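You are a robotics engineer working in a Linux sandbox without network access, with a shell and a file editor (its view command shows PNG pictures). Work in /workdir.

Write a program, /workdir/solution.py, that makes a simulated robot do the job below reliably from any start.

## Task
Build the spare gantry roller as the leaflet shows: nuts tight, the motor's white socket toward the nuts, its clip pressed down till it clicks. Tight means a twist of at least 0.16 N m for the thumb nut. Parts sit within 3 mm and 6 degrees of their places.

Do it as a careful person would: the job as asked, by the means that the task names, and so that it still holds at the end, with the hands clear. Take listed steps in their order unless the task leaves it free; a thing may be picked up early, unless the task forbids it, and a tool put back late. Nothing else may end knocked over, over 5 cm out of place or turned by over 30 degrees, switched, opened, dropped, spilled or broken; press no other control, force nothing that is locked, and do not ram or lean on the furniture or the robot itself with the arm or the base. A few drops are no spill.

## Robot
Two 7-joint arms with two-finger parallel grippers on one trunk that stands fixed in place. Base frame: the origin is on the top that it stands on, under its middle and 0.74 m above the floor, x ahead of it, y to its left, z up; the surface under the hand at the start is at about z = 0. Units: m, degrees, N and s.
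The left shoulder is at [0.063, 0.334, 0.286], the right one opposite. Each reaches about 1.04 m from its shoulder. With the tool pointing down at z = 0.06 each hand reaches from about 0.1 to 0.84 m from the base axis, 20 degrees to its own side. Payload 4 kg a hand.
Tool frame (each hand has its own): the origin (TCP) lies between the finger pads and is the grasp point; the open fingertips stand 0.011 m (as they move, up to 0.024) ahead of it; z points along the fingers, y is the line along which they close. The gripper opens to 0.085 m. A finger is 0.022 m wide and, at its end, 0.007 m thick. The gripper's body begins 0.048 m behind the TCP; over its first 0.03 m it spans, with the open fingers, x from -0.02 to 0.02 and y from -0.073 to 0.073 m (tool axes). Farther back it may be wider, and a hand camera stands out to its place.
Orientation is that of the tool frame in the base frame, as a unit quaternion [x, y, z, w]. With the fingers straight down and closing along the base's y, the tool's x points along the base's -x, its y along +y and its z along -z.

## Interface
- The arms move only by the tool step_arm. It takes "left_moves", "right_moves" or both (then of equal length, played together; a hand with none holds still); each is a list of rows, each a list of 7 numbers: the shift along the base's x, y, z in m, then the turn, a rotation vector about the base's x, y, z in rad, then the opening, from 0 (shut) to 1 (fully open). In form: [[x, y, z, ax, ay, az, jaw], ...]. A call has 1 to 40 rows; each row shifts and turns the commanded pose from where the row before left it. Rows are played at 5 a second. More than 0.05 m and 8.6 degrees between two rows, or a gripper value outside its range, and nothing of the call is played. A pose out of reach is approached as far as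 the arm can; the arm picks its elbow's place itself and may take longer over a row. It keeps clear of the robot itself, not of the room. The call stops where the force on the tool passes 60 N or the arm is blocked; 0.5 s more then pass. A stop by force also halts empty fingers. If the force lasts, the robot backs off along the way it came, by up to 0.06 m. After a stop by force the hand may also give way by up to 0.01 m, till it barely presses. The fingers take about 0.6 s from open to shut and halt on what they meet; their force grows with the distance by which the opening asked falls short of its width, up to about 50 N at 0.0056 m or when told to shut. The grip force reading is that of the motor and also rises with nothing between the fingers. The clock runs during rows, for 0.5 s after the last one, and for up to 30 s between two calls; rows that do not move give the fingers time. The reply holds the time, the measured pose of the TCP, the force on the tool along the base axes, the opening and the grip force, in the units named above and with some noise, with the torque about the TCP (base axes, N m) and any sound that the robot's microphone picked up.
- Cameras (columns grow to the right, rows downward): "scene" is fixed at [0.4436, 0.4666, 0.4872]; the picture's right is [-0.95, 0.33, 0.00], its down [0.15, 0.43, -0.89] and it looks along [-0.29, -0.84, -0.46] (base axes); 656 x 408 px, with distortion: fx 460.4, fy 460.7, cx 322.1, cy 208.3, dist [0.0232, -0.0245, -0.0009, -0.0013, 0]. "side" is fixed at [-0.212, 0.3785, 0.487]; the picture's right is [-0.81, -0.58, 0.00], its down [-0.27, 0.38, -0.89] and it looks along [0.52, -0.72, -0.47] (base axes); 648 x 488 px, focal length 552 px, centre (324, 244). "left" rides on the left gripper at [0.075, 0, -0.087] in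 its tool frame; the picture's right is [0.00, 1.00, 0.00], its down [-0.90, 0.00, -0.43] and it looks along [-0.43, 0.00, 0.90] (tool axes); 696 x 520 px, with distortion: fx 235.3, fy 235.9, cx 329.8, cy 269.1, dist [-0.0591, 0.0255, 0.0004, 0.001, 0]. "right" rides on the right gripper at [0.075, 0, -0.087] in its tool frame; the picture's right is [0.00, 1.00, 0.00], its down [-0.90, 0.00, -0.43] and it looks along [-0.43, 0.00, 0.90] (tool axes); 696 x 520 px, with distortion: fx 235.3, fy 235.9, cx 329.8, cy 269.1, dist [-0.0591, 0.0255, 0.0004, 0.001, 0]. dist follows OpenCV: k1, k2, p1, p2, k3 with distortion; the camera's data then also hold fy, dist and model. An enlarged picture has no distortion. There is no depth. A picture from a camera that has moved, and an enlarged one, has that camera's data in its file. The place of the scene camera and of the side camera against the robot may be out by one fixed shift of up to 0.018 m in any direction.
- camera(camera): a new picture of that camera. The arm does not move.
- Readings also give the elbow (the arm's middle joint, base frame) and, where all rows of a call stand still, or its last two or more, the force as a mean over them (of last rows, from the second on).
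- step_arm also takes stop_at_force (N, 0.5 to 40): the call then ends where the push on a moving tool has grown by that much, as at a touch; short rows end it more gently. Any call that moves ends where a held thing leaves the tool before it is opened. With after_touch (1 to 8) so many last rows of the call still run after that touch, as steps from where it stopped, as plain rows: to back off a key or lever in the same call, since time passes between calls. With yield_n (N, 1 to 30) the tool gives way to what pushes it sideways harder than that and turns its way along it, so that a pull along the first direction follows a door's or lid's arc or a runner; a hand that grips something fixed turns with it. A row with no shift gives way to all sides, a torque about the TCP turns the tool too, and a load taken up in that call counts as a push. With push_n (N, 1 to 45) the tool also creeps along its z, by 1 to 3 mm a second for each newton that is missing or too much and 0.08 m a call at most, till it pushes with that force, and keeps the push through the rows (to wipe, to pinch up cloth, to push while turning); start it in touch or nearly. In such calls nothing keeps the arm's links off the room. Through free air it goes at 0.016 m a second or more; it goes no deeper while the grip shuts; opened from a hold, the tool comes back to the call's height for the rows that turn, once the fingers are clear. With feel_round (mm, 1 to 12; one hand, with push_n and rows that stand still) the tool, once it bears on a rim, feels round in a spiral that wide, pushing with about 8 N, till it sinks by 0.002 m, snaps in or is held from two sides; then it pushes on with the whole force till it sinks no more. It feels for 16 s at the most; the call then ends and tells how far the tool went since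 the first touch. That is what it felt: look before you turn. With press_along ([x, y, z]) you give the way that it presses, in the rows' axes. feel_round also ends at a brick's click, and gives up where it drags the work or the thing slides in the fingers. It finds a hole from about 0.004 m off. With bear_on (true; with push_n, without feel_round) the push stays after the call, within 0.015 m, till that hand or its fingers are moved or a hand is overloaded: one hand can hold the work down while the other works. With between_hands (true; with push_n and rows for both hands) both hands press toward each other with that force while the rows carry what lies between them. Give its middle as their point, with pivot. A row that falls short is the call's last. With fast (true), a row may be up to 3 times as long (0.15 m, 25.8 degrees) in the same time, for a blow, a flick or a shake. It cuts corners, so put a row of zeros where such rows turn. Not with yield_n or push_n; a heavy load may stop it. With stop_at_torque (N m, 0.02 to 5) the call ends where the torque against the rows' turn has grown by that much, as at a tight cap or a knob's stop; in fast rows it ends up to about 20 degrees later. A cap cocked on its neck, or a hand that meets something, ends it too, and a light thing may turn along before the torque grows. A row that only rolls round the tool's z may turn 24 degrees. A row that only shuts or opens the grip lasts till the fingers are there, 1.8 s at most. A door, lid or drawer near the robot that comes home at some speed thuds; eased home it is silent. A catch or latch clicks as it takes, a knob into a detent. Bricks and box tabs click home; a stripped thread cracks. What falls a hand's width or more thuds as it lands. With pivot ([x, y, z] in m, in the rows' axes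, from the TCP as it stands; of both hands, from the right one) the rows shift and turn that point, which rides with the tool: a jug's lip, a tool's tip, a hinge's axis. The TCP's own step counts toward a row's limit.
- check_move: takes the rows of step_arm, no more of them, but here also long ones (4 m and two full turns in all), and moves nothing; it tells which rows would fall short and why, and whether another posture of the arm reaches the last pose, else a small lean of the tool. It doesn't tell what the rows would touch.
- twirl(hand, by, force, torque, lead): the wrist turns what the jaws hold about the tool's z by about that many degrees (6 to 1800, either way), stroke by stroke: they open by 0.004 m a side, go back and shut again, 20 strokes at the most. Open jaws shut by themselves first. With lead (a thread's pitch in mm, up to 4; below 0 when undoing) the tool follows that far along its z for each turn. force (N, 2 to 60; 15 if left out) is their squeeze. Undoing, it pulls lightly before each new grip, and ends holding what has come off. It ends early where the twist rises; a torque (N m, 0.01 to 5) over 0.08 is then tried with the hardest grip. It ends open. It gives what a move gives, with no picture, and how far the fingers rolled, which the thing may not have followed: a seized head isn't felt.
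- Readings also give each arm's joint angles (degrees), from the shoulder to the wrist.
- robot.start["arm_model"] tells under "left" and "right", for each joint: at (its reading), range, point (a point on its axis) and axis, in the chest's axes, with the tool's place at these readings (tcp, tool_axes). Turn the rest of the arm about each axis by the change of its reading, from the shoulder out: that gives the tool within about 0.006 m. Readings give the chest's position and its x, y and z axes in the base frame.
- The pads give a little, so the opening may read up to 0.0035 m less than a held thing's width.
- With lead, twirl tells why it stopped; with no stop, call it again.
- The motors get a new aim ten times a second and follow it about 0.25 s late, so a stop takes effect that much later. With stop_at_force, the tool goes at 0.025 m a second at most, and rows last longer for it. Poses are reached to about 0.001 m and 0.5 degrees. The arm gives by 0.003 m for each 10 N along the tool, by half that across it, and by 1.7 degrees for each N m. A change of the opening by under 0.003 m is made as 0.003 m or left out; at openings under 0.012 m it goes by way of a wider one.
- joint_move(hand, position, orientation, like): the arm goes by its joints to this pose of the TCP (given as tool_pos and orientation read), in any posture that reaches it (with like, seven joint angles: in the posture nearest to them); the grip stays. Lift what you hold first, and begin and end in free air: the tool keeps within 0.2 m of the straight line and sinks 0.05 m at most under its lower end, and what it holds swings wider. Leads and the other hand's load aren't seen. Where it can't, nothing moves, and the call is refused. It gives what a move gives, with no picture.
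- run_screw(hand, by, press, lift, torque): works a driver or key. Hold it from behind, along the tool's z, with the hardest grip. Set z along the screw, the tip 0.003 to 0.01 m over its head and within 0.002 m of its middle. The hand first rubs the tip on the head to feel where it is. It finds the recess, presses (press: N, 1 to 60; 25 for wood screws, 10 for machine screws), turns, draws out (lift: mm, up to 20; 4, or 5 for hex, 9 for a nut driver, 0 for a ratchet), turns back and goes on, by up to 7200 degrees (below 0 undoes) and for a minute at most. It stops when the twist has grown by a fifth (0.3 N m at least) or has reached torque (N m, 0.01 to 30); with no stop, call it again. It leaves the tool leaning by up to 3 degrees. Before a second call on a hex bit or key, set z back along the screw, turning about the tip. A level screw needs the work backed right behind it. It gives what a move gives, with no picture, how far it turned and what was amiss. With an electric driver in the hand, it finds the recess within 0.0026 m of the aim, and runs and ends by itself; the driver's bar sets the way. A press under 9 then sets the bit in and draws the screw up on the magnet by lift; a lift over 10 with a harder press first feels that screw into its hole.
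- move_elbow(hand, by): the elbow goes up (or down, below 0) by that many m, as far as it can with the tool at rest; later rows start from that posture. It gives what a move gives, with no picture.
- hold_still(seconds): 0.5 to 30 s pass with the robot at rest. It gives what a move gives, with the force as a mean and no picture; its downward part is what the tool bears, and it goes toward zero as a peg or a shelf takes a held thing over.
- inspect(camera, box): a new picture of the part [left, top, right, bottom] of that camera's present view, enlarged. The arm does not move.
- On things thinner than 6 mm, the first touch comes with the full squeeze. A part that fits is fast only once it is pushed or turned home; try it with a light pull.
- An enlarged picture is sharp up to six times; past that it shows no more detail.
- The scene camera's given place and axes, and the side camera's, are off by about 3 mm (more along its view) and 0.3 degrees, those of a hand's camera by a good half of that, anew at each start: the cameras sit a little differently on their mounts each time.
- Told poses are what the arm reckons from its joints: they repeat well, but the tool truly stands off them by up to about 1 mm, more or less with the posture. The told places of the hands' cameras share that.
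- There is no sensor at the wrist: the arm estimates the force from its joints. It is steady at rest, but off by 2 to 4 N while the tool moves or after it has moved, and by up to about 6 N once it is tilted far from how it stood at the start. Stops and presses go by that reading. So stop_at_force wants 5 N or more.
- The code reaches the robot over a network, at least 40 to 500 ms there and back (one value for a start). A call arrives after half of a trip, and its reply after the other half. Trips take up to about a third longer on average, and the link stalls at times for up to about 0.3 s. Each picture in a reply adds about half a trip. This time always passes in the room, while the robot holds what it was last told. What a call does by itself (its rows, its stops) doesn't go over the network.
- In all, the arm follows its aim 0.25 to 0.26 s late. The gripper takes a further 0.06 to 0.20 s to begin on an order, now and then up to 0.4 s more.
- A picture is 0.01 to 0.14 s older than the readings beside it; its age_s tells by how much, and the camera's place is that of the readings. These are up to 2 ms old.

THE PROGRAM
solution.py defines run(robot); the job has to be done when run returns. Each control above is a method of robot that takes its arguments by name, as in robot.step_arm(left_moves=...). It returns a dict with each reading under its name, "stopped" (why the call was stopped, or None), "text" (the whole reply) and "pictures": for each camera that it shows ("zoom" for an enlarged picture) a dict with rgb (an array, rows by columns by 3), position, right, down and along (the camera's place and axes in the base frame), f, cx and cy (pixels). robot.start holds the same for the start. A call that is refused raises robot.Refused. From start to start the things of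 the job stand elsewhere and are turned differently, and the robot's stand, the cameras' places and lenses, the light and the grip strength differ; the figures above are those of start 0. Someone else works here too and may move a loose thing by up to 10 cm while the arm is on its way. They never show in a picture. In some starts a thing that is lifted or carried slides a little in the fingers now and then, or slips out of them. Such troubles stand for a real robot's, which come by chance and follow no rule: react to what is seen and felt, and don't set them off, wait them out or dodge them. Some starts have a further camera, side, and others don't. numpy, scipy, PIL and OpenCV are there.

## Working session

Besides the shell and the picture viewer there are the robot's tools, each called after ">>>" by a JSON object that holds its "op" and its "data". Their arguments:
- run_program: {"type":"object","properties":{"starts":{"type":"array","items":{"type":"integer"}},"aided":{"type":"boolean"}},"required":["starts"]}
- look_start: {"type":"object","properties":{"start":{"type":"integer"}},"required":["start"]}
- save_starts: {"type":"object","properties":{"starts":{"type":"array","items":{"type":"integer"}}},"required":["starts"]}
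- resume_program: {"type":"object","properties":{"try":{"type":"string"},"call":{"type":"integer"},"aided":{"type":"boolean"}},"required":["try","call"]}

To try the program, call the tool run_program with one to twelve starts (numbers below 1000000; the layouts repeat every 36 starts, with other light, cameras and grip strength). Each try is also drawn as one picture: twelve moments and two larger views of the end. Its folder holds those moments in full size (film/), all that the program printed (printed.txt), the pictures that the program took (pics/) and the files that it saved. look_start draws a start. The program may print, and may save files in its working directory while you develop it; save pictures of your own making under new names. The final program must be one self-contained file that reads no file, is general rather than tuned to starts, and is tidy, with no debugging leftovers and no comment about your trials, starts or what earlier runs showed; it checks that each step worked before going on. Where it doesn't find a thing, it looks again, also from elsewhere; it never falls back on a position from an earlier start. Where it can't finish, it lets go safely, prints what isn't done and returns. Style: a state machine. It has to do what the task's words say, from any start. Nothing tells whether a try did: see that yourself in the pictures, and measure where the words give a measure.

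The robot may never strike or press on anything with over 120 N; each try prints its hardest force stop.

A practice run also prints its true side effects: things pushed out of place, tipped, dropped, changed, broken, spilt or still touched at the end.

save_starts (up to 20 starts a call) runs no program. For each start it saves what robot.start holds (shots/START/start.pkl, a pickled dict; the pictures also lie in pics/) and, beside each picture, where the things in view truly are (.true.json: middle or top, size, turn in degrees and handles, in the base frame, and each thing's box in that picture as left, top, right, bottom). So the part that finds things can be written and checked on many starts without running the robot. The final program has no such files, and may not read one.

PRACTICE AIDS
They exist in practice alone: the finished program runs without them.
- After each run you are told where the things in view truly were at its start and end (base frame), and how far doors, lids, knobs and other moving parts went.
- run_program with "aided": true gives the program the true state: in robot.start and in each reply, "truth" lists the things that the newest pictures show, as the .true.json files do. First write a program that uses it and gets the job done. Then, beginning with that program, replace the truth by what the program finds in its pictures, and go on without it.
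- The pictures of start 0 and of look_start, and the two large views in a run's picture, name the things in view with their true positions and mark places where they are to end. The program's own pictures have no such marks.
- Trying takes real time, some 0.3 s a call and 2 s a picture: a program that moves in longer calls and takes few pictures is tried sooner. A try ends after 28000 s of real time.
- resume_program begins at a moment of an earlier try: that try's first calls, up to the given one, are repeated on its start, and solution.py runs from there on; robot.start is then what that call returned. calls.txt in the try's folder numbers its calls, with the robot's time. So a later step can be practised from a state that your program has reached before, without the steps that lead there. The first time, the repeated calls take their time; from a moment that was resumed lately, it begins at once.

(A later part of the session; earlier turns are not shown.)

```bash
cd /workdir && cat src/h_lookout.py src/i_job.py
```

```text
# ---------------------------------------------------------------- looking with the hands' cameras

class Lookout:
    """Takes the cameras to where they are needed, and keeps the room's list of parts up to date."""

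    def __init__(self, planner):
        self.room, self.planner, self.hands = planner.room, planner, planner.hands
        self.overviews = []

    def picture(self, hand, points=None, window=None):
        idle = self.planner.other(hand)
        window = window if points is None else hand.window(points)
        return hand.picture(window, self.room.tall_things() + idle.arm.solids(idle.joints))

    def close_look(self, hand, shape, pose, margin):
        corners = np.vstack([solid.corners for solid in shape.placed(pose)])
        return self.picture(hand, (corners[:, None] + margin * STAR).reshape(-1, 3))

    def cheapest(self, options, tries=12):
        """Of (cost, hand, pose) options for a look, the best that an arm can take up."""
        clearance, balls, found = self.room.gauge(), gripper(85)[1], []
        for cost, hand, pose in sorted(options, key=lambda option: option[0]):
            if clearance(carry(pose, balls[None, :, :3]), balls[:, 3])[0] > 0.02:
                reach = self.planner.reach(hand, clearance, pose, pose, cost + self.planner.dice.uniform(0, 1))
                if reach:
                    found.append((reach.cost + travel_time(hand.joints, reach.joints), hand, reach))
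            if len(found) == tries:
                break
        if not found:
            raise Trouble("no place to look from")
        return min(found, key=lambda option: option[0])[1:]

    def take_up(self, hand, gap=FULL_GAP):
        """Makes the hand the working one."""
        self.planner.working = hand
        if not hand.calibrated:
            self.calibrate(hand)
        if abs(hand.gap - gap) > 0.003:
            hand.set_gap(gap)

    def calibrate(self, hand):
        """Finds how the hand's camera really sits, from looks at the board with only the wrist turned."""
        room, arm, sightings = self.room, hand.arm, []
        corners = carry(room.jig, raised(rectangle(-0.092, 0.096, -0.095, 0.095), 0.012))
        blockers = room.seated_things() + BASE.placed(room.jig)
        poses = [room.jig @ shift(x, 0, 0.2) @ turn("z", yaw) @ POINT_DOWN for x in (0, -0.02) for yaw in range(0, 360, 30)]
        posture = self.cheapest([(0, hand, pose) for pose in poses])[1].joints
        for roll in np.sign(posture[6] or 1) * np.array([115, 0, -115, -60, 60]):
            joints = np.r_[posture[:6], roll]
            tool = arm.tool_pose(joints)
            if room.gauge()(*arm.balls(joints, WRIST_BALLS))[0] < 0.01:
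                continue
            self.planner.travel(hand, Reach(tool, tool, joints, 0))
            hand.settle()
            view = self.picture(hand, corners)
            guess = search([view], JIG, [room.jig], 0.025, 1.5 * MM, room.seated_things())[0][1]
            found = fit([view], BOARD, guess, leeway(5, 5, 1.5, 2), (4, 2.5, 1.5, 1, 0.6), blockers)
            if found.support > 0.5:
                sightings.append((view.told, inverse(view.pose) @ found.pose))
            if len(sightings) == 3:
                break
        else:
            raise Trouble(f"the {hand.name} camera does not make out the jig")

        def misfit(values):
            mount, jig = nudged(np.eye(4), values[:6]), nudged(room.jig, values[6:])
            errors = [step_between(jig, told @ mount @ seen) / leeway(0.2, 0.4, 0.12, 0.1) for told, seen in sightings]
            return np.concatenate([*errors, values / np.r_[leeway(2, 3, 0.2, 0.2), leeway(30, 1, 0.4, 5)]])

        values = least_squares(misfit, np.zeros(12), x_scale=MM).x
        hand.mount, hand.calibrated = nudged(np.eye(4), values[:6]), True
        room.jig = nudged(room.jig, values[6:] * (1, 1, 0, 0, 0, 1))

    def bench_cells(self, spacing):
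        cells = carry(self.room.jig, grid(*WORK_AREA, spacing)).reshape(-1, 3)
        return cells[distance_to(self.room.tall_things() + self.room.walls, cells + (0, 0, 0.005), 0.02) > 0.005]

    def station(self, cells, weights, height):
        """The hand and the reach from which the camera shows most of the weighted cells."""
        options, tall = [], self.room.tall_things()
        for place in carry(self.room.jig, grid((-0.2, -0.42), (0.21, 0.43), 0.1)).reshape(-1, 3):
            for yaw in range(0, 360, 45):
                pose = shift(*place[:2], height) @ turn("z", yaw) @ POINT_DOWN
                view = self.hands[0].viewpoint(pose)
                view.blockers = [solid.moved(pose) for solid in gripper(85)[0][4:7] + gripper(85)[0][-4:]]
                options.append((weights[overlooks(view, cells, tall)].sum(), pose))
        most = max(gain for gain, _ in options)
        return self.cheapest([(40 * (1 - gain / most) + self.planner.change_cost(hand), hand, pose)
                              for gain, pose in options for hand in self.hands], 30)

    def look_around(self, cells, weights, shapes, height=0.35, fallen=False):
        """Looks for parts from one more place, and lowers the weights of the cells that it has seen."""
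        hand, reach = self.station(cells, weights, height)
        self.take_up(hand)
        self.planner.travel(hand, reach)
        whole = self.picture(hand)
        learn_bench(whole, self.room.jig)
        hand.first_view.bench = whole.bench
        self.overviews.append(whole)
        half = whole.size / 6
        middles = np.stack(np.meshgrid(*np.linspace(half, whole.size - half, 13).T), -1).reshape(-1, 2)
        covers = (abs(whole.project(cells) - middles[:, None]) < 0.85 * half).all(2) & overlooks(whole, cells)
        least_gain = 0.3 * (covers @ weights).max()
        plate_on = any(part.seated and part.shape is PLATE for part in self.room.parts)
        for _ in range(4):
            best = (covers @ weights).argmax()
            if covers[best] @ weights <= least_gain:
                break
            view = self.picture(hand, window=np.r_[middles[best] - half, middles[best] + half])
            self.overviews.append(view)
            for level in [0, 0.014, PLATE_TOP * MM][:1 + fallen * (1 + plate_on)]:
                for part in recognise(view, shapes, self.room, fallen, level):
                    self.room.parts = merged(self.room.parts, part)
            weights[covers[best]] *= 0.1

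    def locate(self, hand, part):
        """A loose part's fit from close by; it may lie higher than was thought, or lean."""
        view = self.close_look(hand, part.shape, part.pose, 0.012)
        blockers = self.room.small_things(part)
        found = pin_down(view, part.shape, part.pose, 0.008, blockers)
        if found.support < 0.65 or lowest_point(part.shape, part.pose) > 0.004:
            other = loose_fit(view, part.shape, found.pose, blockers, (-5, 0, 5, 12), np.vstack([(0, 0), circle(18, count=5)]))
            if other.score > found.score + 0.05 and lowest_point(part.shape, other.pose) > -2 * MM:
                found = other
        if part.shape in ROUND:
            found.pose = despun(found.pose, part.pose)
        return found

    def in_fingers(self, hand, shape, in_hand):
        """The held part's fit in the tool's frame; it may have slid or turned between the pads."""
        view = self.close_look(hand, shape, hand.pose @ in_hand, 0.008)
        tool = view.told @ inverse(hand.camera)
        spins = [turn("z", yaw) for yaw in (headings(NUT, np.eye(4), 9) if shape is NUT else [0])]
        slides = [shift(x * MM, 0, z * MM) @ shift(z=0.015) @ turn("y", lean) @ shift(z=-0.015)
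                  for x, z, lean in itertools.product((-4, -1.5, 1.5, 4), (-2, 2, 6), (-8, 0, 8))]
        found = best_of(fit([view], shape, tool @ slide @ in_hand @ spin, leeway(4, 4, 6, 8), (3, 2, 1.2))
                        for slide, spin in zip(slides, itertools.cycle(spins)))
        found = best_of(fit([view], shape, found.pose @ spin, leeway(3, 3, 3, 4), (1.2, 0.8, 0.6, 0.4)) for spin in spins)
        found.pose = inverse(tool) @ found.pose
        if shape in ROUND:
            found.pose = despun(found.pose, in_hand)
        return found

    def jig_from(self, hand, held):
        """The jig's pose as the hand's camera has it from here, by the base or by the plate on it."""
        plate = next((part for part in self.room.parts if part.seated and part.shape is PLATE), None)
        shape, offset = (BASE, np.eye(4)) if plate is None else (PLATE, shift(z=PLATE_TOP * MM))
        others = [solid for part in self.room.parts if part.seated and part is not plate for solid in part.solids()]
        view = self.close_look(hand, shape, self.room.jig @ offset, 0.004)
        found = fit([view], shape, self.room.jig @ offset, leeway(2, 1.5, 0.6, 0.6), (2.5, 1.5, 1, 0.6, 0.4), others + held)
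        return found.pose @ inverse(offset) if found.support > 0.4 else self.room.jig

    def shows_seated(self, hand, part, seat):
        view = self.close_look(hand, part.shape, seat, 0.01)
        found = pin_down(view, part.shape, seat, 0.003, self.room.small_things(part))
        bounds = leeway(4, 4, 3, 360 if part.shape in ROUND else 6)
        return found.score > 0.5 and (abs(step_between(seat, found.pose)) < bounds).all()

    def on_seat(self, hand, part, seat):
        """Whether a picture shows the part sitting on the seat: from here, or else from other sides."""
        for _ in range(2):
            if self.shows_seated(hand, part, seat):
                return True
            poses = [shift(*seat[:2, 3], 0.17) @ turn("z", yaw) @ POINT_DOWN for yaw in range(0, 360, 30)]
            self.planner.travel(*self.cheapest([(0, hand, pose) for pose in poses if pose[:3, 0] @ hand.pose[:3, 0] < 0.3]))
            hand.settle()
        return self.shows_seated(hand, part, seat)


# ---------------------------------------------------------------- the job

PATIENCE = 12       # setbacks with one part before the job is given up
NUT_TWIST = 0.25    # N m; tight is 0.16


class Job:
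    """The state machine. Each state is a method that returns the next one."""

    def __init__(self, robot):
        self.link = Link(robot)
        self.hands = [Hand(name, self.link) for name in HANDS]
        self.room = Room()
        self.planner = Planner(self.room, self.hands)
        self.lookout = Lookout(self.planner)
        self.todo = [(shape, seat) for shape, places in STEPS for seat in places]
        self.surveyed, self.setbacks = False, 0
        self.plan = None
        self.in_hand = None     # the held part's pose in the tool's frame
        self.goal = None        # the pose in which it is to be let go
        self.upward = None      # the way that it is lowered there, backward
        self.last_seen = None   # where a part was before it went missing

    def work(self, state):
        while state:
            try:
                state = state()
            except Trouble as trouble:
                print(f"{state.__name__}: {trouble}")
                self.setbacks += 1
                state = self.recover if self.setbacks <= PATIENCE else self.give_up

    # -- what the states need to know

    @property
    def hand(self):
        return self.planner.working

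    @property
    def seat(self):
        return self.room.jig @ self.todo[0][1]

    def wanted(self, shape):
        return sum(each is shape for each, _ in self.todo)

    def loose(self, shape):
        parts = [part for part in self.room.parts if part.shape is shape and not part.seated]
        return sorted(parts, key=lambda part: -part.score)[:self.wanted(shape)]

    def missing(self):
        return [shape for shape in STOCK if len(self.loose(shape)) < self.wanted(shape)]

    def holding(self):
        hand = self.hand
        return (self.in_hand is not None and hand.gap > hand.jaw * FULL_GAP + 0.5 * MM
                and abs(hand.gap - self.plan.grip.width) < 4 * MM)

    def lose(self, part):
        self.room.parts = [other for other in self.room.parts if other is not part]
        self.last_seen = part.pose[:3, 3]

    def entry(self):
        """How far over its goal the held part first has to fit."""
        shape = self.plan.part.shape
        if not self.plan.to_seat:
            return 0.005
        if shape in (MOTOR, CLIP):
            return 0.0092 if shape is MOTOR else 0.048
        return (PIN_TIP if shape is IDLER else BOLT_TIP) * MM - lowest_point(shape, self.goal)

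    def withdraw(self, reach, rise=0.0):
        """Takes the hand straight back as far as the reach's hover, or higher."""
        hand, way = self.hand, reach.hover[:3, 3] - reach.tool[:3, 3]
        share = (reach.hover[2, 3] - hand.order[2, 3]) / way[2]
        if share > 0:
            hover = shift(*share * way) @ hand.order
            hand.move((shift(*0.08 * share * way) @ hand.order, 0.003), (hover, 0.02), (shift(z=rise) @ hover, 0.025))

    # -- finding

    def orient(self):
        """Finds the jig, the leaflet and the walls before an arm comes down."""
        room = self.room
        near = [hand.first_view for hand in self.hands]
        fixed = [View(picture) for name, picture in self.link.robot.start["pictures"].items() if name not in HANDS]
        room.jig = find_jig(near + fixed)
        for step in ((-0.06, 0.1, 0.05), (0, -0.2, 0), (-0.08, 0.1, 0.05)):
            if room.jig is None:
                for hand in self.hands[::1 if step[1] > 0 else -1]:
                    hand.move((shift(*step) @ hand.order, 0.025))
                near = [hand.picture() for hand in self.hands]
                room.jig = find_jig(near)
        if room.jig is None:
            return self.give_up
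        for view, hand in zip(near, self.hands):
            learn_bench(view, room.jig)
            hand.first_view.bench = view.bench
        room.furniture = [find_leaflet(near, room.jig), NEXT_WORKPLACE.moved(room.jig)]
        for view in near:
            view.blockers += room.furniture
        room.walls = find_walls(near, room.jig)
        return self.survey

    def survey(self):
        """Lists the parts on the bench and maps what else stands there."""
        cells = self.lookout.bench_cells(0.03)
        weights = np.exp(-((carry(inverse(self.room.jig), cells)[:, :2] / (0.4, 0.6)) ** 2).sum(1))
        for station in range(7):
            if station < 3 or self.missing():
                self.lookout.look_around(cells, weights, STOCK, fallen=station > 4)
        self.room.clutter = map_clutter(self.lookout.overviews, self.room)
        self.surveyed = True
        return self.choose

    def seek(self):
        """Looks for a missing part: first around where it was, then farther and farther off."""
        cells = self.lookout.bench_cells(0.02)
        middle = self.room.jig[:3, 3] if self.last_seen is None else self.last_seen
        spread = norm((cells - middle)[:, :2])
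        weights = np.exp(-(spread / 0.12) ** 2) + 0.02 * np.exp(-spread / 0.3)
        shapes = [shape for shape in STOCK if self.wanted(shape)]
        self.last_seen = None
        for station in range(7):
            self.lookout.look_around(cells, weights, shapes, 0.25 if station < 2 else 0.33, fallen=True)
            if self.todo[0][0] not in self.missing():
                return self.choose
        raise Trouble(f"a {self.todo[0][0].name} is not to be seen")

    # -- fetching

    def choose(self):
        if not self.todo:
            return self.finish
        self.plan = None
        parts = self.loose(self.todo[0][0])
        if not parts or self.last_seen is not None:
            return self.seek
        parts.sort(key=lambda part: norm(part.pose[:3, 3] - self.hand.pose[:3, 3]) + len(part.tried))
        tactics = Tactics(self.planner, {hand: self.planner.change_cost(hand) for hand in self.hands})
        self.plan = tactics.choose(parts, self.seat)
        if self.plan is None:
            self.lose(parts[0])
            raise Trouble(f"no way to take a {parts[0].shape.name}")
        return self.approach

    def approach(self):
        plan, part = self.plan, self.plan.part
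        self.lookout.take_up(plan.hand, plan.grip.opening)
        part.tried.append(plan.pick.tool)
        self.planner.travel(plan.hand, plan.pick, later=[plan.place.joints])
        found = self.lookout.locate(plan.hand, part)
        if found.score < 0.5:
            self.lose(part)
            raise Trouble(f"the {part.shape.name} is not where it was")
        change, correction = step_between(part.pose, found.pose), found.pose @ inverse(part.pose)
        part.pose = found.pose
        if (abs(change) > leeway(6, 6, 6, 8)).any():
            part.tried.pop()
            self.setbacks += 0.5
            return self.choose if self.setbacks <= PATIENCE else self.give_up
        plan.pick.tool, plan.pick.hover = correction @ plan.pick.tool, correction @ plan.pick.hover
        return self.pick

    def pick(self):
        plan, hand = self.plan, self.hand
        tool, hover = plan.pick.tool, plan.pick.hover
        try:
            if hand.feel((shift(*0.7 * (hover - tool)[:3, 3]) @ tool, 0.005), (tool, 0.005), force=8):
                if hand.pose[2, 3] - tool[2, 3] > 0.004:
                    raise Trouble("the fingers met something")
                rise = 0.002 + fingertip(plan.grip.width) - fingertip(plan.grip.opening)
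                hand.move((shift(z=hand.pose[2, 3] + rise - hand.order[2, 3]) @ hand.order, 0.003))
            self.in_hand = inverse(plan.grip.pose)
            hand.set_gap(plan.grip.width - 0.004 if plan.part.shape is CLIP else 0)
            if not self.holding():
                self.in_hand = None
                hand.set_gap(plan.grip.opening)
                self.lose(plan.part)
                raise Trouble(f"the fingers did not get the {plan.part.shape.name}")
        finally:
            self.withdraw(plan.pick, 0.015)
        return self.bring

    def bring(self):
        plan = self.plan
        plan.part.tried.append(plan.place.tool)
        self.planner.travel(self.hand, plan.place, plan.part, self.in_hand)
        return self.aim

    # -- seating

    def aim(self):
        """Measures the part in the fingers and its seat with one camera from one place."""
        plan, hand, shape = self.plan, self.hand, self.plan.part.shape
        held = self.lookout.in_fingers(hand, shape, self.in_hand)
        if held.support > 0.35:
            self.in_hand = held.pose
        self.goal, self.upward = plan.place.tool @ inverse(plan.grip.pose), np.array([0, 0, 1.0])
        if plan.to_seat:
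            jig = self.lookout.jig_from(hand, shape.placed(hand.pose @ self.in_hand))
            self.goal, self.upward = jig @ inverse(self.room.jig) @ self.goal, jig[:3, 2]
        return self.insert

    def insert(self):
        plan, hand, shape = self.plan, self.hand, self.plan.part.shape
        tool, entry = self.goal @ inverse(self.in_hand), self.entry()
        height = hand.order[2, 3] - tool[2, 3]
        legs = [(max(height - 0.004, entry + 0.008), 5), (entry + 0.002, 5), (entry - 0.003, 2)]
        legs += [(0.003, 5)] * bool(entry > 0.008) + [(-0.001, 2)]
        hand.feel(*((shift(*rise * self.upward) @ tool, pace * MM) for rise, pace in legs))
        if shape is NUT and plan.to_seat:
            return self.tighten
        allowed = {PLATE: 0.0025, MOTOR: 0.0025, CLIP: 0.012}.get(shape, max(entry - 0.006, 0.0025))
        if plan.to_seat and hand.pose[2, 3] - tool[2, 3] > allowed:
            hand.play(hand.still(3), push_n=8, feel_round=3, press_along=[0, 0, -1])
        if hand.pose[2, 3] - tool[2, 3] > (allowed if plan.to_seat else 0.006):
            raise Trouble(f"the {shape.name} does not go down")
        return self.release

    def tighten(self):
        hand = self.hand
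        for _ in range(4):
            reply = self.link.call("twirl", hand=hand.name, by=720, lead=1.25, torque=NUT_TWIST, force=15)
            hand.order, hand.jaw = hand.pose, hand.gap / FULL_GAP
            self.lookout.close_look(hand, NUT, self.goal, 0.01)
            if reply["stopped"]:
                break
        return self.release

    def release(self):
        plan, hand = self.plan, self.hand
        self.in_hand, plan.part.pose = None, self.goal
        hand.set_gap(plan.grip.opening)
        self.withdraw(plan.place, 0.02)
        if not plan.to_seat:
            plan.part.tried.clear()
            self.setbacks += 1
            return self.choose if self.setbacks <= PATIENCE else self.give_up
        return self.press if plan.part.shape is CLIP else self.verify

    def press(self):
        """Presses the clip home with the shut fingertips."""
        plan, hand = self.plan, self.hand
        self.lookout.close_look(hand, CLIP, self.goal, 0.01)
        hand.set_gap(0)
        top = shift(*self.goal[:3, 3]) @ shift(z=0.0522 + fingertip(0))
        tools = [top @ turn("z", yaw) @ POINT_DOWN for yaw in range(0, 360, 30)]
        reaches = [self.planner.reach(hand, self.room.gauge(), tool, shift(z=0.035) @ tool) for tool in tools]
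        reach = min(filter(None, reaches), key=lambda each: each.cost + travel_time(hand.joints, each.joints))
        self.planner.travel(hand, reach)
        hand.feel((reach.tool, 0.003))
        for force in (15, 25, 35, 45):
            reply = hand.play(hand.still(8), push_n=force)
            if "click" in reply["text"]:
                break
        self.withdraw(reach, 0.02)
        hand.set_gap(FULL_GAP)
        return self.verify

    def verify(self):
        part = self.plan.part
        if not self.lookout.on_seat(self.hand, part, self.seat):
            self.lose(part)
            raise Trouble(f"the {part.shape.name} is not on its seat")
        part.pose, part.seated = self.seat, True
        self.todo.pop(0)
        self.setbacks = 0
        return self.choose

    # -- setbacks and endings

    def recover(self):
        """Gets the hand clear, and goes on from what it still holds."""
        plan, hand = self.plan, self.hand
        if not self.surveyed:
            return self.orient if self.room.jig is None else self.survey
        if self.in_hand is None:
            return self.choose
        at_seat = plan.to_seat and norm((hand.pose @ self.in_hand - self.seat)[:2, 3]) < 0.01
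        if not self.holding():
            plan.part.pose, self.in_hand = hand.pose @ self.in_hand, None
            self.withdraw(plan.place if at_seat else plan.pick, 0.02)
            hand.set_gap(plan.grip.opening)
            if at_seat:
                return self.verify
            self.lose(plan.part)
            return self.seek
        if norm((hand.pose - plan.place.tool)[:2, 3]) < 0.03:
            self.withdraw(plan.place)
        tactics = Tactics(self.planner, {hand: 0})
        onward = tactics.transfer(plan.part, None, self.seat, [plan.grip], True) if plan.to_seat else None
        if onward is None or self.setbacks % 4 > 2:
            onward = tactics.detour(plan.part, None, self.seat, [plan.grip]) or onward
        self.plan = onward or plan
        return self.bring

    def finish(self):
        with contextlib.suppress(Trouble):
            self.hand.move((shift(z=0.05) @ self.hand.order, 0.02))
        print("The gantry roller is built.")

    def give_up(self):
        """Lowers whatever is held until it rests, lets go, and tells what is left to do."""
        hand = self.hand
        with contextlib.suppress(Trouble):
            if self.holding():
                start = hand.order
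                hand.feel((shift(z=-lowest_point(self.plan.part.shape, start @ self.in_hand)) @ start, 0.005))
                hand.set_gap(self.plan.grip.opening)
                hand.move((start, 0.02))
        print("Not done:", ", ".join(shape.name for shape, _ in self.todo))


def run(robot):
    job = Job(robot)
    job.work(job.orient)
```

```bash
cd /workdir && cat src/c_vision.py src/f_bench.py
```

```text
# ---------------------------------------------------------------- seeing

def sample(image, pixels):
    """The image at an array of (column, row) places, which count from the picture's corner."""
    flat = (pixels.reshape(-1, 2) - 0.5).astype(np.float32)
    padded = np.pad(flat, ((0, -len(flat) % 512), (0, 0))).reshape(-1, 512, 2)
    values = cv2.remap(image, padded, None, cv2.INTER_LINEAR, borderMode=cv2.BORDER_REPLICATE)
    return values.reshape(-1, *image.shape[2:])[:len(flat)].reshape(*pixels.shape[:-1], *image.shape[2:])


def tints(rgb):
    """Warmth, greenness and brightness, all as logarithms."""
    red, green, blue = np.moveaxis(np.log(np.asarray(rgb, np.float32) + 6), -1, 0)
    return np.stack([red - blue, 2 * green - red - blue, (red + green + blue) / 3], -1)


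def bench_tint(rgb):
    """The commonest brown of a picture that shows much of the bench."""
    values = tints(cv2.GaussianBlur(rgb, (0, 0), 1.5)[::3, ::3]).reshape(-1, 3)
    brown = values[(values[:, 0] > 0.33) & (values[:, 0] < 1.0) & (values[:, 2] > 3.6)]
    return np.median(brown if len(brown) > 100 else values, axis=0)


def likeness(tint):
    """How well each tint, taken relative to the bench's, matches each of the named colours."""
    def over(value, limit, width):
        return np.clip(0.5 + (value - limit) / width, 0, 1)

    warm, green, level = np.moveaxis(tint, -1, 0)
    neutral = over(warm, -0.88, 0.15) * over(-warm, 0.28, 0.15)
    return np.stack([
        neutral * over(level, -0.45, 0.4),
        over(-warm, 0.82, 0.2) * over(level, -1.1, 0.4),
        over(warm, 0.25, 0.2),
        np.maximum(over(-level, 0.8, 0.4), neutral * over(-level, -0.1, 0.4)),
        over(warm, -0.4, 0.15) * over(-warm, 0.05, 0.1) * over(level, 0.1, 0.3),
        over(-abs(warm), -0.21, 0.1) * over(-abs(green), -0.17, 0.1) * over(level, -1.3, 0.4),
    ], -1).astype(np.float32)


class View:
    """One picture, with its camera's pose corrected by the mount's calibration."""

    def __init__(self, picture, mount=np.eye(4), bench=None, blockers=()):
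        self.rgb = picture["rgb"]
        axes = np.array([picture[name] for name in ("right", "down", "along")]).T
        self.told = frame(Rotation.from_matrix(axes).as_matrix(), picture["position"])
        self.focal = np.array([picture["f"], picture.get("fy", picture["f"])])
        self.centre = np.array([picture["cx"], picture["cy"]])
        self.lens = np.array(picture.get("dist", np.zeros(5)), float)
        self.size = np.array(self.rgb.shape[1::-1])
        self.bench = bench_tint(self.rgb) if bench is None else bench
        self.blockers = list(blockers)
        self._tones = {}
        self.remount(mount)

    def remount(self, mount):
        self.pose = self.told @ mount
        self.eye = self.pose[:3, 3]

    def project(self, points):
        local = (points - self.eye) @ self.pose[:3, :3]
        flat = local[..., :2] / np.maximum(local[..., 2:], 1e-4)
        if self.lens.any():
            k1, k2, p1, p2, k3 = self.lens
            square = np.minimum((flat ** 2).sum(-1, keepdims=True), 4)
            radial = 1 + square * (k1 + square * (k2 + square * k3))
            skew = 2 * np.clip(flat @ (p2, p1), -0.1, 0.1)[..., None]
            flat = flat * (radial + skew) + square * (p2, p1)
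        return flat * self.focal + self.centre

    def inside(self, pixels, margin=2):
        return ((pixels > margin) & (pixels < self.size - margin)).all(-1)

    def pixel_size(self, point):
        return max((point - self.eye) @ self.pose[:3, 2], 0.02) / self.focal[0]

    def tone(self, blur):
        """The picture's square root, blurred by about so many pixels, and its slope noise."""
        level = int(np.clip(round(2 * np.log2(blur)), -1, 8))
        if level not in self._tones:
            image = cv2.GaussianBlur(np.sqrt(self.rgb.astype(np.float32)), (0, 0), 2 ** (level / 2))
            noise = np.median(norm(image[::4, 2::4] - image[::4, :-2:4])) / 2
            self._tones[level] = image, noise + 0.02 / 2 ** (level / 2)
        return self._tones[level]

    def colours_at(self, pixels, blur):
        return likeness(tints(sample(self.tone(blur)[0], pixels) ** 2) - self.bench)

    def match(self, points, tangents, reach):
        """Looks across each edge sample for the picture's edge: place, normal and trust."""
        pixels = self.project(points)
        along = unit(self.project(points + 1e-4 * tangents) - pixels)
        across = along[:, ::-1] * (1, -1)
        reach = max(reach / self.pixel_size(points.mean(0)), 1.2)
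        stride = max(0.5, reach / 6)
        image, noise = self.tone(1.5 * stride)
        offsets = np.arange(-11, 12) * stride
        lanes = np.array([-2, 0, 2]) * stride
        strips = sample(image, pixels[:, None, None] + offsets[:, None] * across[:, None, None]
                        + lanes[:, None, None] * along[:, None, None])
        profile = strips.mean(1)
        slope = norm(profile[:, 2:] - profile[:, :-2]) / (2 * stride)
        askew = norm(strips[:, 2] - strips[:, 0])[:, 2:-2] / (4 * stride)
        before, peak, after = slope[:, :-2], slope[:, 1:-1], slope[:, 2:]
        trust = peak ** 2 / (peak ** 2 + 6 * askew ** 2 + (3 * noise) ** 2) * (peak >= before) * (peak > after)
        merit = trust * peak ** 0.4 * np.exp(-0.5 * (offsets[2:-2] / reach) ** 2)
        best = np.arange(len(points)), merit.argmax(1)
        bend = np.minimum(before[best] - 2 * peak[best] + after[best], -1e-9)
        offset = offsets[2:-2][best[1]] + stride * np.clip((before[best] - after[best]) / (2 * bend), -0.5, 0.5)
        return pixels + offset[:, None] * across, across, trust[best]

    def chart(self, xs, ys, height, blockers):
        """The picture laid flat on a level plane, as layers of edge direction and of colour."""
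        grain = xs[1] - xs[0]
        points = np.stack(np.broadcast_arrays(xs[:, None], ys[None, :], height), -1)
        pixels = self.project(points)
        seen = self.inside(pixels)
        if not seen.any():
            return None
        blur = 0.55 * grain / self.pixel_size(points[seen].mean(0))
        image = sample(self.tone(blur)[0], pixels)
        seen[seen] = ~hidden(points[seen], self.eye, blockers)
        slope_x, slope_y = np.gradient(image, axis=(0, 1))
        xx, yy, xy = (cv2.GaussianBlur((a * b).sum(-1), (0, 0), 0.7)
                      for a, b in ((slope_x, slope_x), (slope_y, slope_y), (slope_x, slope_y)))
        strength = xx + yy + 0.3 ** 2
        colours = np.moveaxis(likeness(tints(image ** 2) - self.bench), -1, 0)
        return np.concatenate([[(yy - xx) / strength, -2 * xy / strength], colours]) * seen


def search(views, shape, poses, reach, grain, blockers=(), count=1):
    """Slides the shape over level planes, in each of the poses, by up to reach in x and y.

    Returns the best few (score, pose) pairs that lie apart from each other.
    """
    middle = poses[0][:3, 3]
    body = np.vstack([solid.corners for solid in shape.solids])
    height = np.percentile(carry(poses[0], shape.rims[:, :3])[:, 2], 75)
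    spans = np.ceil(np.broadcast_to(reach, 2) / grain).astype(int)
    rim = int((1.3 * norm(body).max() + max(norm(pose[:2, 3] - middle[:2]) for pose in poses)) / grain) + 2
    xs, ys = (centre + np.arange(-span - rim, span + rim + 1) * grain for centre, span in zip(middle, spans))
    rows, columns = 2 * spans + 1
    scores = np.zeros((len(poses), rows, columns), np.float32)
    for view in views:
        layers = view.chart(xs, ys, height, [*view.blockers, *blockers])
        if layers is None:
            continue

        def cells(points):
            flat = view.eye + (points - view.eye) * ((height - view.eye[2]) / (points[:, 2:] - view.eye[2]))
            return (flat[:, :2] - middle[:2]) / grain + rim

        for pose, score in zip(poses, scores):
            points, tangents, weights = shape.edges(pose, view.eye)
            thin = slice(None, None, max(1, len(points) // 90))
            points, tangents, weights = carry(pose, points[thin]), tangents[thin] @ pose[:3, :3].T, weights[thin]
            places = cells(points)
            along = cells(points + 1e-4 * tangents) - places
            angles = 2 * np.arctan2(along[:, 1], along[:, 0])
            spots, colours = shape.colours(pose, view.eye)
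            weights = 0.65 * weights / max(weights.sum(), 1)
            terms = [*zip(itertools.repeat(0), places, weights * np.cos(angles)),
                     *zip(itertools.repeat(1), places, weights * np.sin(angles)),
                     *zip(2 + colours, cells(carry(pose, spots)), itertools.repeat(0.35 / max(len(spots), 1)))]
            for layer, (row, column), weight in terms:
                row, column = int(round(row)), int(round(column))
                if 0 <= row <= 2 * rim and 0 <= column <= 2 * rim:
                    score += np.float32(weight) * layers[layer, row:row + rows, column:column + columns]
    best, which = scores.max(0) / len(views), scores.argmax(0)
    apart = int(0.5 * norm(body).max() / grain) + 1
    found = []
    for _ in range(count):
        row, column = np.unravel_index(best.argmax(), best.shape)
        offset = (np.array([row, column]) - spans) * grain
        found.append((float(best[row, column]), shift(*offset) @ poses[which[row, column]]))
        best[max(row - apart, 0):row + apart + 1, max(column - apart, 0):column + apart + 1] = -1
    return found


@dataclass
class Fit:
    pose: np.ndarray
    support: float = 0.0    # share of the expected edges that the pictures show
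    colour: float = 0.0     # share of the patches that have the expected colour
    seen: float = 0.0       # share of the thing's edges that lie in plain view

    @property
    def score(self):
        return self.support * (0.4 + 0.6 * self.colour) * min(1.0, 0.4 + self.seen)


def leeway(sideways, vertical, tilt, yaw):
    """How far a fit may be expected to move a pose, from millimetres and degrees."""
    return np.array([sideways * MM, sideways * MM, vertical * MM, tilt * DEG, tilt * DEG, yaw * DEG])


def fit(views, shape, guess, slack, reaches, blockers=()):
    """Pulls the shape's edges onto the pictures' edges, within ever smaller reaches (mm)."""
    pose, matches, seen = guess, [], 0.0
    for reach in np.array(reaches) * MM:
        matches, seen = [], 0.0
        for view in views:
            points, tangents, weights = shape.edges(pose, view.eye)
            world = carry(pose, points)
            keep = view.inside(view.project(world), 4)
            keep &= ~hidden(world, view.eye, [*view.blockers, *blockers], -0.3 * MM)
            if keep.sum() >= 8:
                seen = max(seen, weights[keep].sum() / weights.sum())
                matches.append((view, points[keep], weights[keep],
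                                *view.match(world[keep], tangents[keep] @ pose[:3, :3].T, reach)))
        for _ in range(3):
            stiffness = np.diag(slack ** -2.0)
            pull = stiffness @ step_between(pose, guess)
            for view, points, weights, places, across, trust in matches:
                world = carry(pose, points)
                pixels = view.project(world)
                size = view.pixel_size(pose[:3, 3])
                gaps = ((places - pixels) * across).sum(1) * size
                slopes = ((view.project(world + 1e-5 * np.eye(3)[:, None]) - pixels) * across).sum(2).T * size / 1e-5
                slopes = np.c_[slopes, np.cross(world - pose[:3, 3], slopes)]
                spread = max(reach / 3, size / 2)
                firmness = weights * trust / (spread ** 2 + gaps ** 2) * min(1, 60 / len(points))
                stiffness += slopes.T @ (slopes * firmness[:, None])
                pull += slopes.T @ (firmness * gaps)
            pose = nudged(pose, np.linalg.solve(stiffness, pull))
    if not matches:
        return Fit(guess)
    shown, expected, colours = 0.0, 0.0, []
    for view, points, weights, places, across, trust in matches:
        size = view.pixel_size(pose[:3, 3])
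        gaps = ((places - view.project(carry(pose, points))) * across).sum(1) * size
        shown += (weights * trust * np.exp(-0.5 * (gaps / np.hypot(0.25 * MM, 0.6 * size)) ** 2)).sum()
        expected += weights.sum()
        spots, wanted = shape.colours(pose, view.eye, [*view.blockers, *blockers])
        pixels = view.project(carry(pose, spots))
        keep = view.inside(pixels)
        if keep.any():
            colours += list(view.colours_at(pixels[keep], 0.5 * MM / size)[np.arange(keep.sum()), wanted[keep]])
    return Fit(pose, shown / expected, np.mean(colours) if colours else 0.5, seen)


# ---------------------------------------------------------------- finding things on the bench

STOCK = {PLATE: 1, MOTOR: 1, CLIP: 1, WHEEL: 3, NUT: 3, IDLER: 2, SPACER: 6}
ROUND = (WHEEL, NUT, IDLER, SPACER)
WORK_AREA = np.array([(-0.34, -0.6), (0.38, 0.54)])     # in the jig's frame
ON_SIDE = turn("y", -90)
ON_HEAD = turn("x", 180)
RESTS = {
    PLATE: [shift(z=8.2 * MM)],
    MOTOR: [shift(z=28 * MM), shift(z=21 * MM) @ ON_SIDE @ turn("z", 180)],
    CLIP: [shift(z=9.9 * MM) @ ON_SIDE],
    WHEEL: [shift(z=7 * MM)],
    NUT: [shift(z=9 * MM)],
    IDLER: [shift(z=6 * MM)],
    SPACER: [shift(z=5 * MM)],
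}
FALLEN = {
    PLATE: [],
    MOTOR: [shift(z=21 * MM) @ ON_SIDE @ turn("z", roll) for roll in (90, -90)] + [shift(z=48 * MM) @ ON_HEAD],
    CLIP: [np.eye(4)],
    WHEEL: [shift(z=17 * MM) @ ON_SIDE],
    NUT: [shift(z=13.6 * MM) @ ON_SIDE, shift(z=9 * MM) @ ON_HEAD],
    IDLER: [shift(z=9 * MM) @ ON_SIDE],
    SPACER: [shift(z=8 * MM) @ ON_SIDE],
}


def grid(low, high, spacing):
    xs, ys = (np.arange(a, b, spacing) for a, b in zip(low, high))
    return np.stack(np.broadcast_arrays(xs[:, None], ys[None, :], 0.0), -1)


def sees(view, points, blockers=()):
    result = view.inside(view.project(points)) & ((points - view.eye) @ view.pose[:3, 2] > 0)
    result[result] = ~hidden(points[result], view.eye, [*view.blockers, *blockers])
    return result


def overlooks(view, points, blockers=()):
    """Which points the view sees steeply enough for parts to be recognised there."""
    return (norm((points - view.eye)[:, :2]) < 0.8 * view.eye[2]) & sees(view, points, blockers)


def bench_shows(view, points, blockers=()):
    """For each point: whether the view sees it, and whether bare bench shows behind it."""
    seen = sees(view, points, blockers)
    return seen, seen & (view.colours_at(view.project(points), 1)[..., TABLE] > 0.5)


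def learn_bench(view, jig):
    """Takes the bench's tint from the stretch on either side of the jig."""
    cells = carry(jig, grid((-0.25, -0.5), (0.15, 0.5), 0.01)).reshape(-1, 3)
    cells = cells[sees(view, cells, JIG.placed(jig)[:1])]
    if len(cells) > 200:
        view.bench = np.median(tints(sample(view.tone(1)[0], view.project(cells)) ** 2), axis=0)


def find_jig(views):
    poses = [shift(0.35) @ turn("z", yaw) for yaw in range(-30, 31, 6)]
    fits = [fit([view], JIG, pose, leeway(10, 0.1, 0.1, 5), (8, 5, 3, 2))
            for _, pose in search(views, JIG, poses, (0.3, 0.7), 4 * MM, count=2) for view in views]
    best = max(fits, key=lambda found: found.score)
    return best.pose if best.score > 0.45 else None


def find_leaflet(views, jig):
    """The leaflet's solid; if it does not show, one that covers all the space beyond the jig."""
    poses = [jig @ shift(0.22) @ turn("z", yaw) for yaw in range(-16, 17, 2)]
    score, pose = search(views, LEAFLET, poses, (0.12, 0.2), 4 * MM)[0]
    if score * len(views) < 0.6:
        return box(140, 460, -320, 320, 0, 290).moved(jig)
    return LEAFLET.placed(fit(views, LEAFLET, pose, leeway(4, 0.1, 0.1, 2), (6, 4, 3)).pose)[0]


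def find_walls(views, jig):
    """Walls stand where the bench is seen to end, beyond the jig and to its right."""
    cells = grid((-0.3, -1.0), (0.9, 0.6), 0.006)
    bare = np.any([bench_shows(view, carry(jig, cells))[1] for view in views], axis=0)
    pieces, _ = ndimage.label(ndimage.binary_opening(bare, iterations=3))
    bench = cells[(pieces > 0) & (np.bincount(pieces.ravel())[pieces] > 250)] / MM
    far, right = bench[:, 0].max(initial=300), bench[:, 1].min(initial=-300)
    return [box(far, far + 500, -2000, 2000, 0, 2000).moved(jig), box(-1500, 1500, right - 500, right, 0, 2000).moved(jig)]


def map_clutter(views, room):
    """Points that fill whatever stands on the bench besides the known things."""
    cells = carry(room.jig, grid(*(WORK_AREA + [(0, 0), (0, 0.1)]), 0.004))
    small = room.small_things()
    known = room.tall_things() + small

    def carve(points):
        seen, bare = np.any([bench_shows(view, points, known) for view in views], axis=0)
        return seen, ~bare

    def before_known_thing(view, points):
        behind = view.eye + (points - view.eye) * view.eye[2] / (view.eye[2] - points[:, 2:])
        return sees(view, points, known) & hidden(behind, view.eye, small, 2 * MM)

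    seen, covered = carve(cells + (0, 0, 0.002))
    loose = distance_to(known + room.walls, cells.reshape(-1, 3) + (0, 0, 0.002), 0.01).reshape(seen.shape) > 0.003
    loose &= cells[..., 0] > -0.03
    footprint = ndimage.binary_opening(seen & covered & loose, np.ones((2, 2)))
    footprint = ndimage.binary_dilation(footprint, iterations=4, mask=covered & loose)
    column, points = cells[footprint], []
    for height in np.arange(0.002, 0.06, 0.005):
        column = column[carve(column + (0, 0, height))[1]]
        if height > 0.015:
            column = column[~np.any([before_known_thing(view, column + (0, 0, height)) for view in views], axis=0)]
        if not len(column):
            break
        points.append(column + (0, 0, height))
    return cKDTree(np.vstack(points)) if points else None


def is_upright(pose):
    return abs(pose[2, 2]) > 0.8


def headings(shape, pose, step):
    """The turns about the vertical, so many degrees apart, that make a part look different."""
    if shape in ROUND and is_upright(pose):
        return np.arange(0, 36 if shape is NUT else 1, step)
    return np.arange(0, 360 if shape in (PLATE, MOTOR, CLIP, NUT) else 180, step)


def best_of(fits):
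    return max(fits, key=lambda found: found.score)


def loose_fit(view, shape, pose, blockers, lifts, leans):
    """The best fit from starts at other heights along the line of sight, and at other leans."""
    sight = (pose[:3, 3] - view.eye) / (pose[2, 3] - view.eye[2])
    starts = [nudged(pose, np.r_[lift * MM * sight, lean * DEG, 0]) for lift in lifts for lean in leans]
    reaches = np.array([2, 1.3, 0.8, 0.5]) * shape.pitch
    best = best_of(fit([view], shape, start, leeway(8, 8, 8, 8), reaches, blockers) for start in starts)
    return fit([view], shape, best.pose, leeway(5, 5, 5, 5), (1.5, 1, 0.7), blockers)


def pin_down(view, shape, guess, reach, blockers=()):
    """The best fit of a part that lies within reach of the guess, about as the guess has it."""
    grain = max(shape.pitch * MM / 3, view.pixel_size(guess[:3, 3]))
    if shape in ROUND and is_upright(guess):
        yaws = headings(shape, guess, 6)
    else:
        quarters = (0, 90, 180, 270) if shape is MOTOR and is_upright(guess) else (0,)
        yaws = [quarter + yaw for quarter in quarters for yaw in (-6, -3, 0, 3, 6)]
    poses = [nudged(guess, np.array([0, 0, 0, 0, 0, yaw * DEG])) for yaw in yaws]
    pose = search([view], shape, poses, reach, grain, blockers)[0][1]
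    if shape is PLATE:
        return loose_fit(view, shape, pose, blockers, (0, 11), np.vstack([(0, 0), circle(10, count=5)]))
    return fit([view], shape, pose, leeway(3, 1.5, 0.6, 6), np.array([2, 1.2, 0.7]) * grain / MM, blockers)


def recognise(view, shapes, room, fallen=False, level=0.0):
    """The parts of these shapes that the view shows lying loose: on the bench, or at a level on the jig."""
    cells = carry(room.jig, grid((-0.09, -0.09), (0.1, 0.1), 0.02) if level else grid(*WORK_AREA, 0.02)).reshape(-1, 3)
    cells = cells[sees(view, cells + (0, 0, level))] + (0, 0, level)
    if not len(cells):
        return []
    middle, reach = (cells.min(0) + cells.max(0)) / 2, np.ptp(cells[:, :2], axis=0) / 2 + 0.01
    blockers = room.seated_things()
    barred = room.tall_things() + room.walls + JIG.placed(room.jig) + blockers
    parts = []
    for shape in shapes:
        for rest in RESTS[shape] + FALLEN[shape] * fallen:
            poses = [shift(*middle) @ turn("z", yaw) @ rest for yaw in headings(shape, rest, 12)]
            grain = (1 if shape in ROUND else 2) * MM
            for score, pose in search([view], shape, poses, reach, grain, blockers, STOCK[shape] + 2):
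                if score > 0.3 and distance_to(barred, pose[None, :3, 3], 0.01)[0] > 0:
                    found = pin_down(view, shape, pose, 4 * grain, blockers)
                    if found.score > 0.4:
                        parts = merged(parts, Part(shape, found.pose, found.score))
        if shape not in (IDLER, SPACER):
            blockers = blockers + [solid for part in parts if part.shape is shape for solid in part.solids()]
    return parts


def overlap(part, other):
    middles = [np.mean([solid.middle for solid in each.solids()], axis=0) for each in (part, other)]
    reach = max(min(solid.radius for solid in each.shape.solids[:1]) for each in (part, other))
    return norm((middles[0] - middles[1])[:2]) < min(0.9 * reach, 0.03)


def merged(parts, new):
    """The list with the new sighting added, unless a better one stands in the same place."""
    rivals = [part for part in parts if overlap(part, new)]
    if any(part.seated or part.score >= new.score for part in rivals):
        return parts
    return [part for part in parts if part not in rivals] + [new]
```

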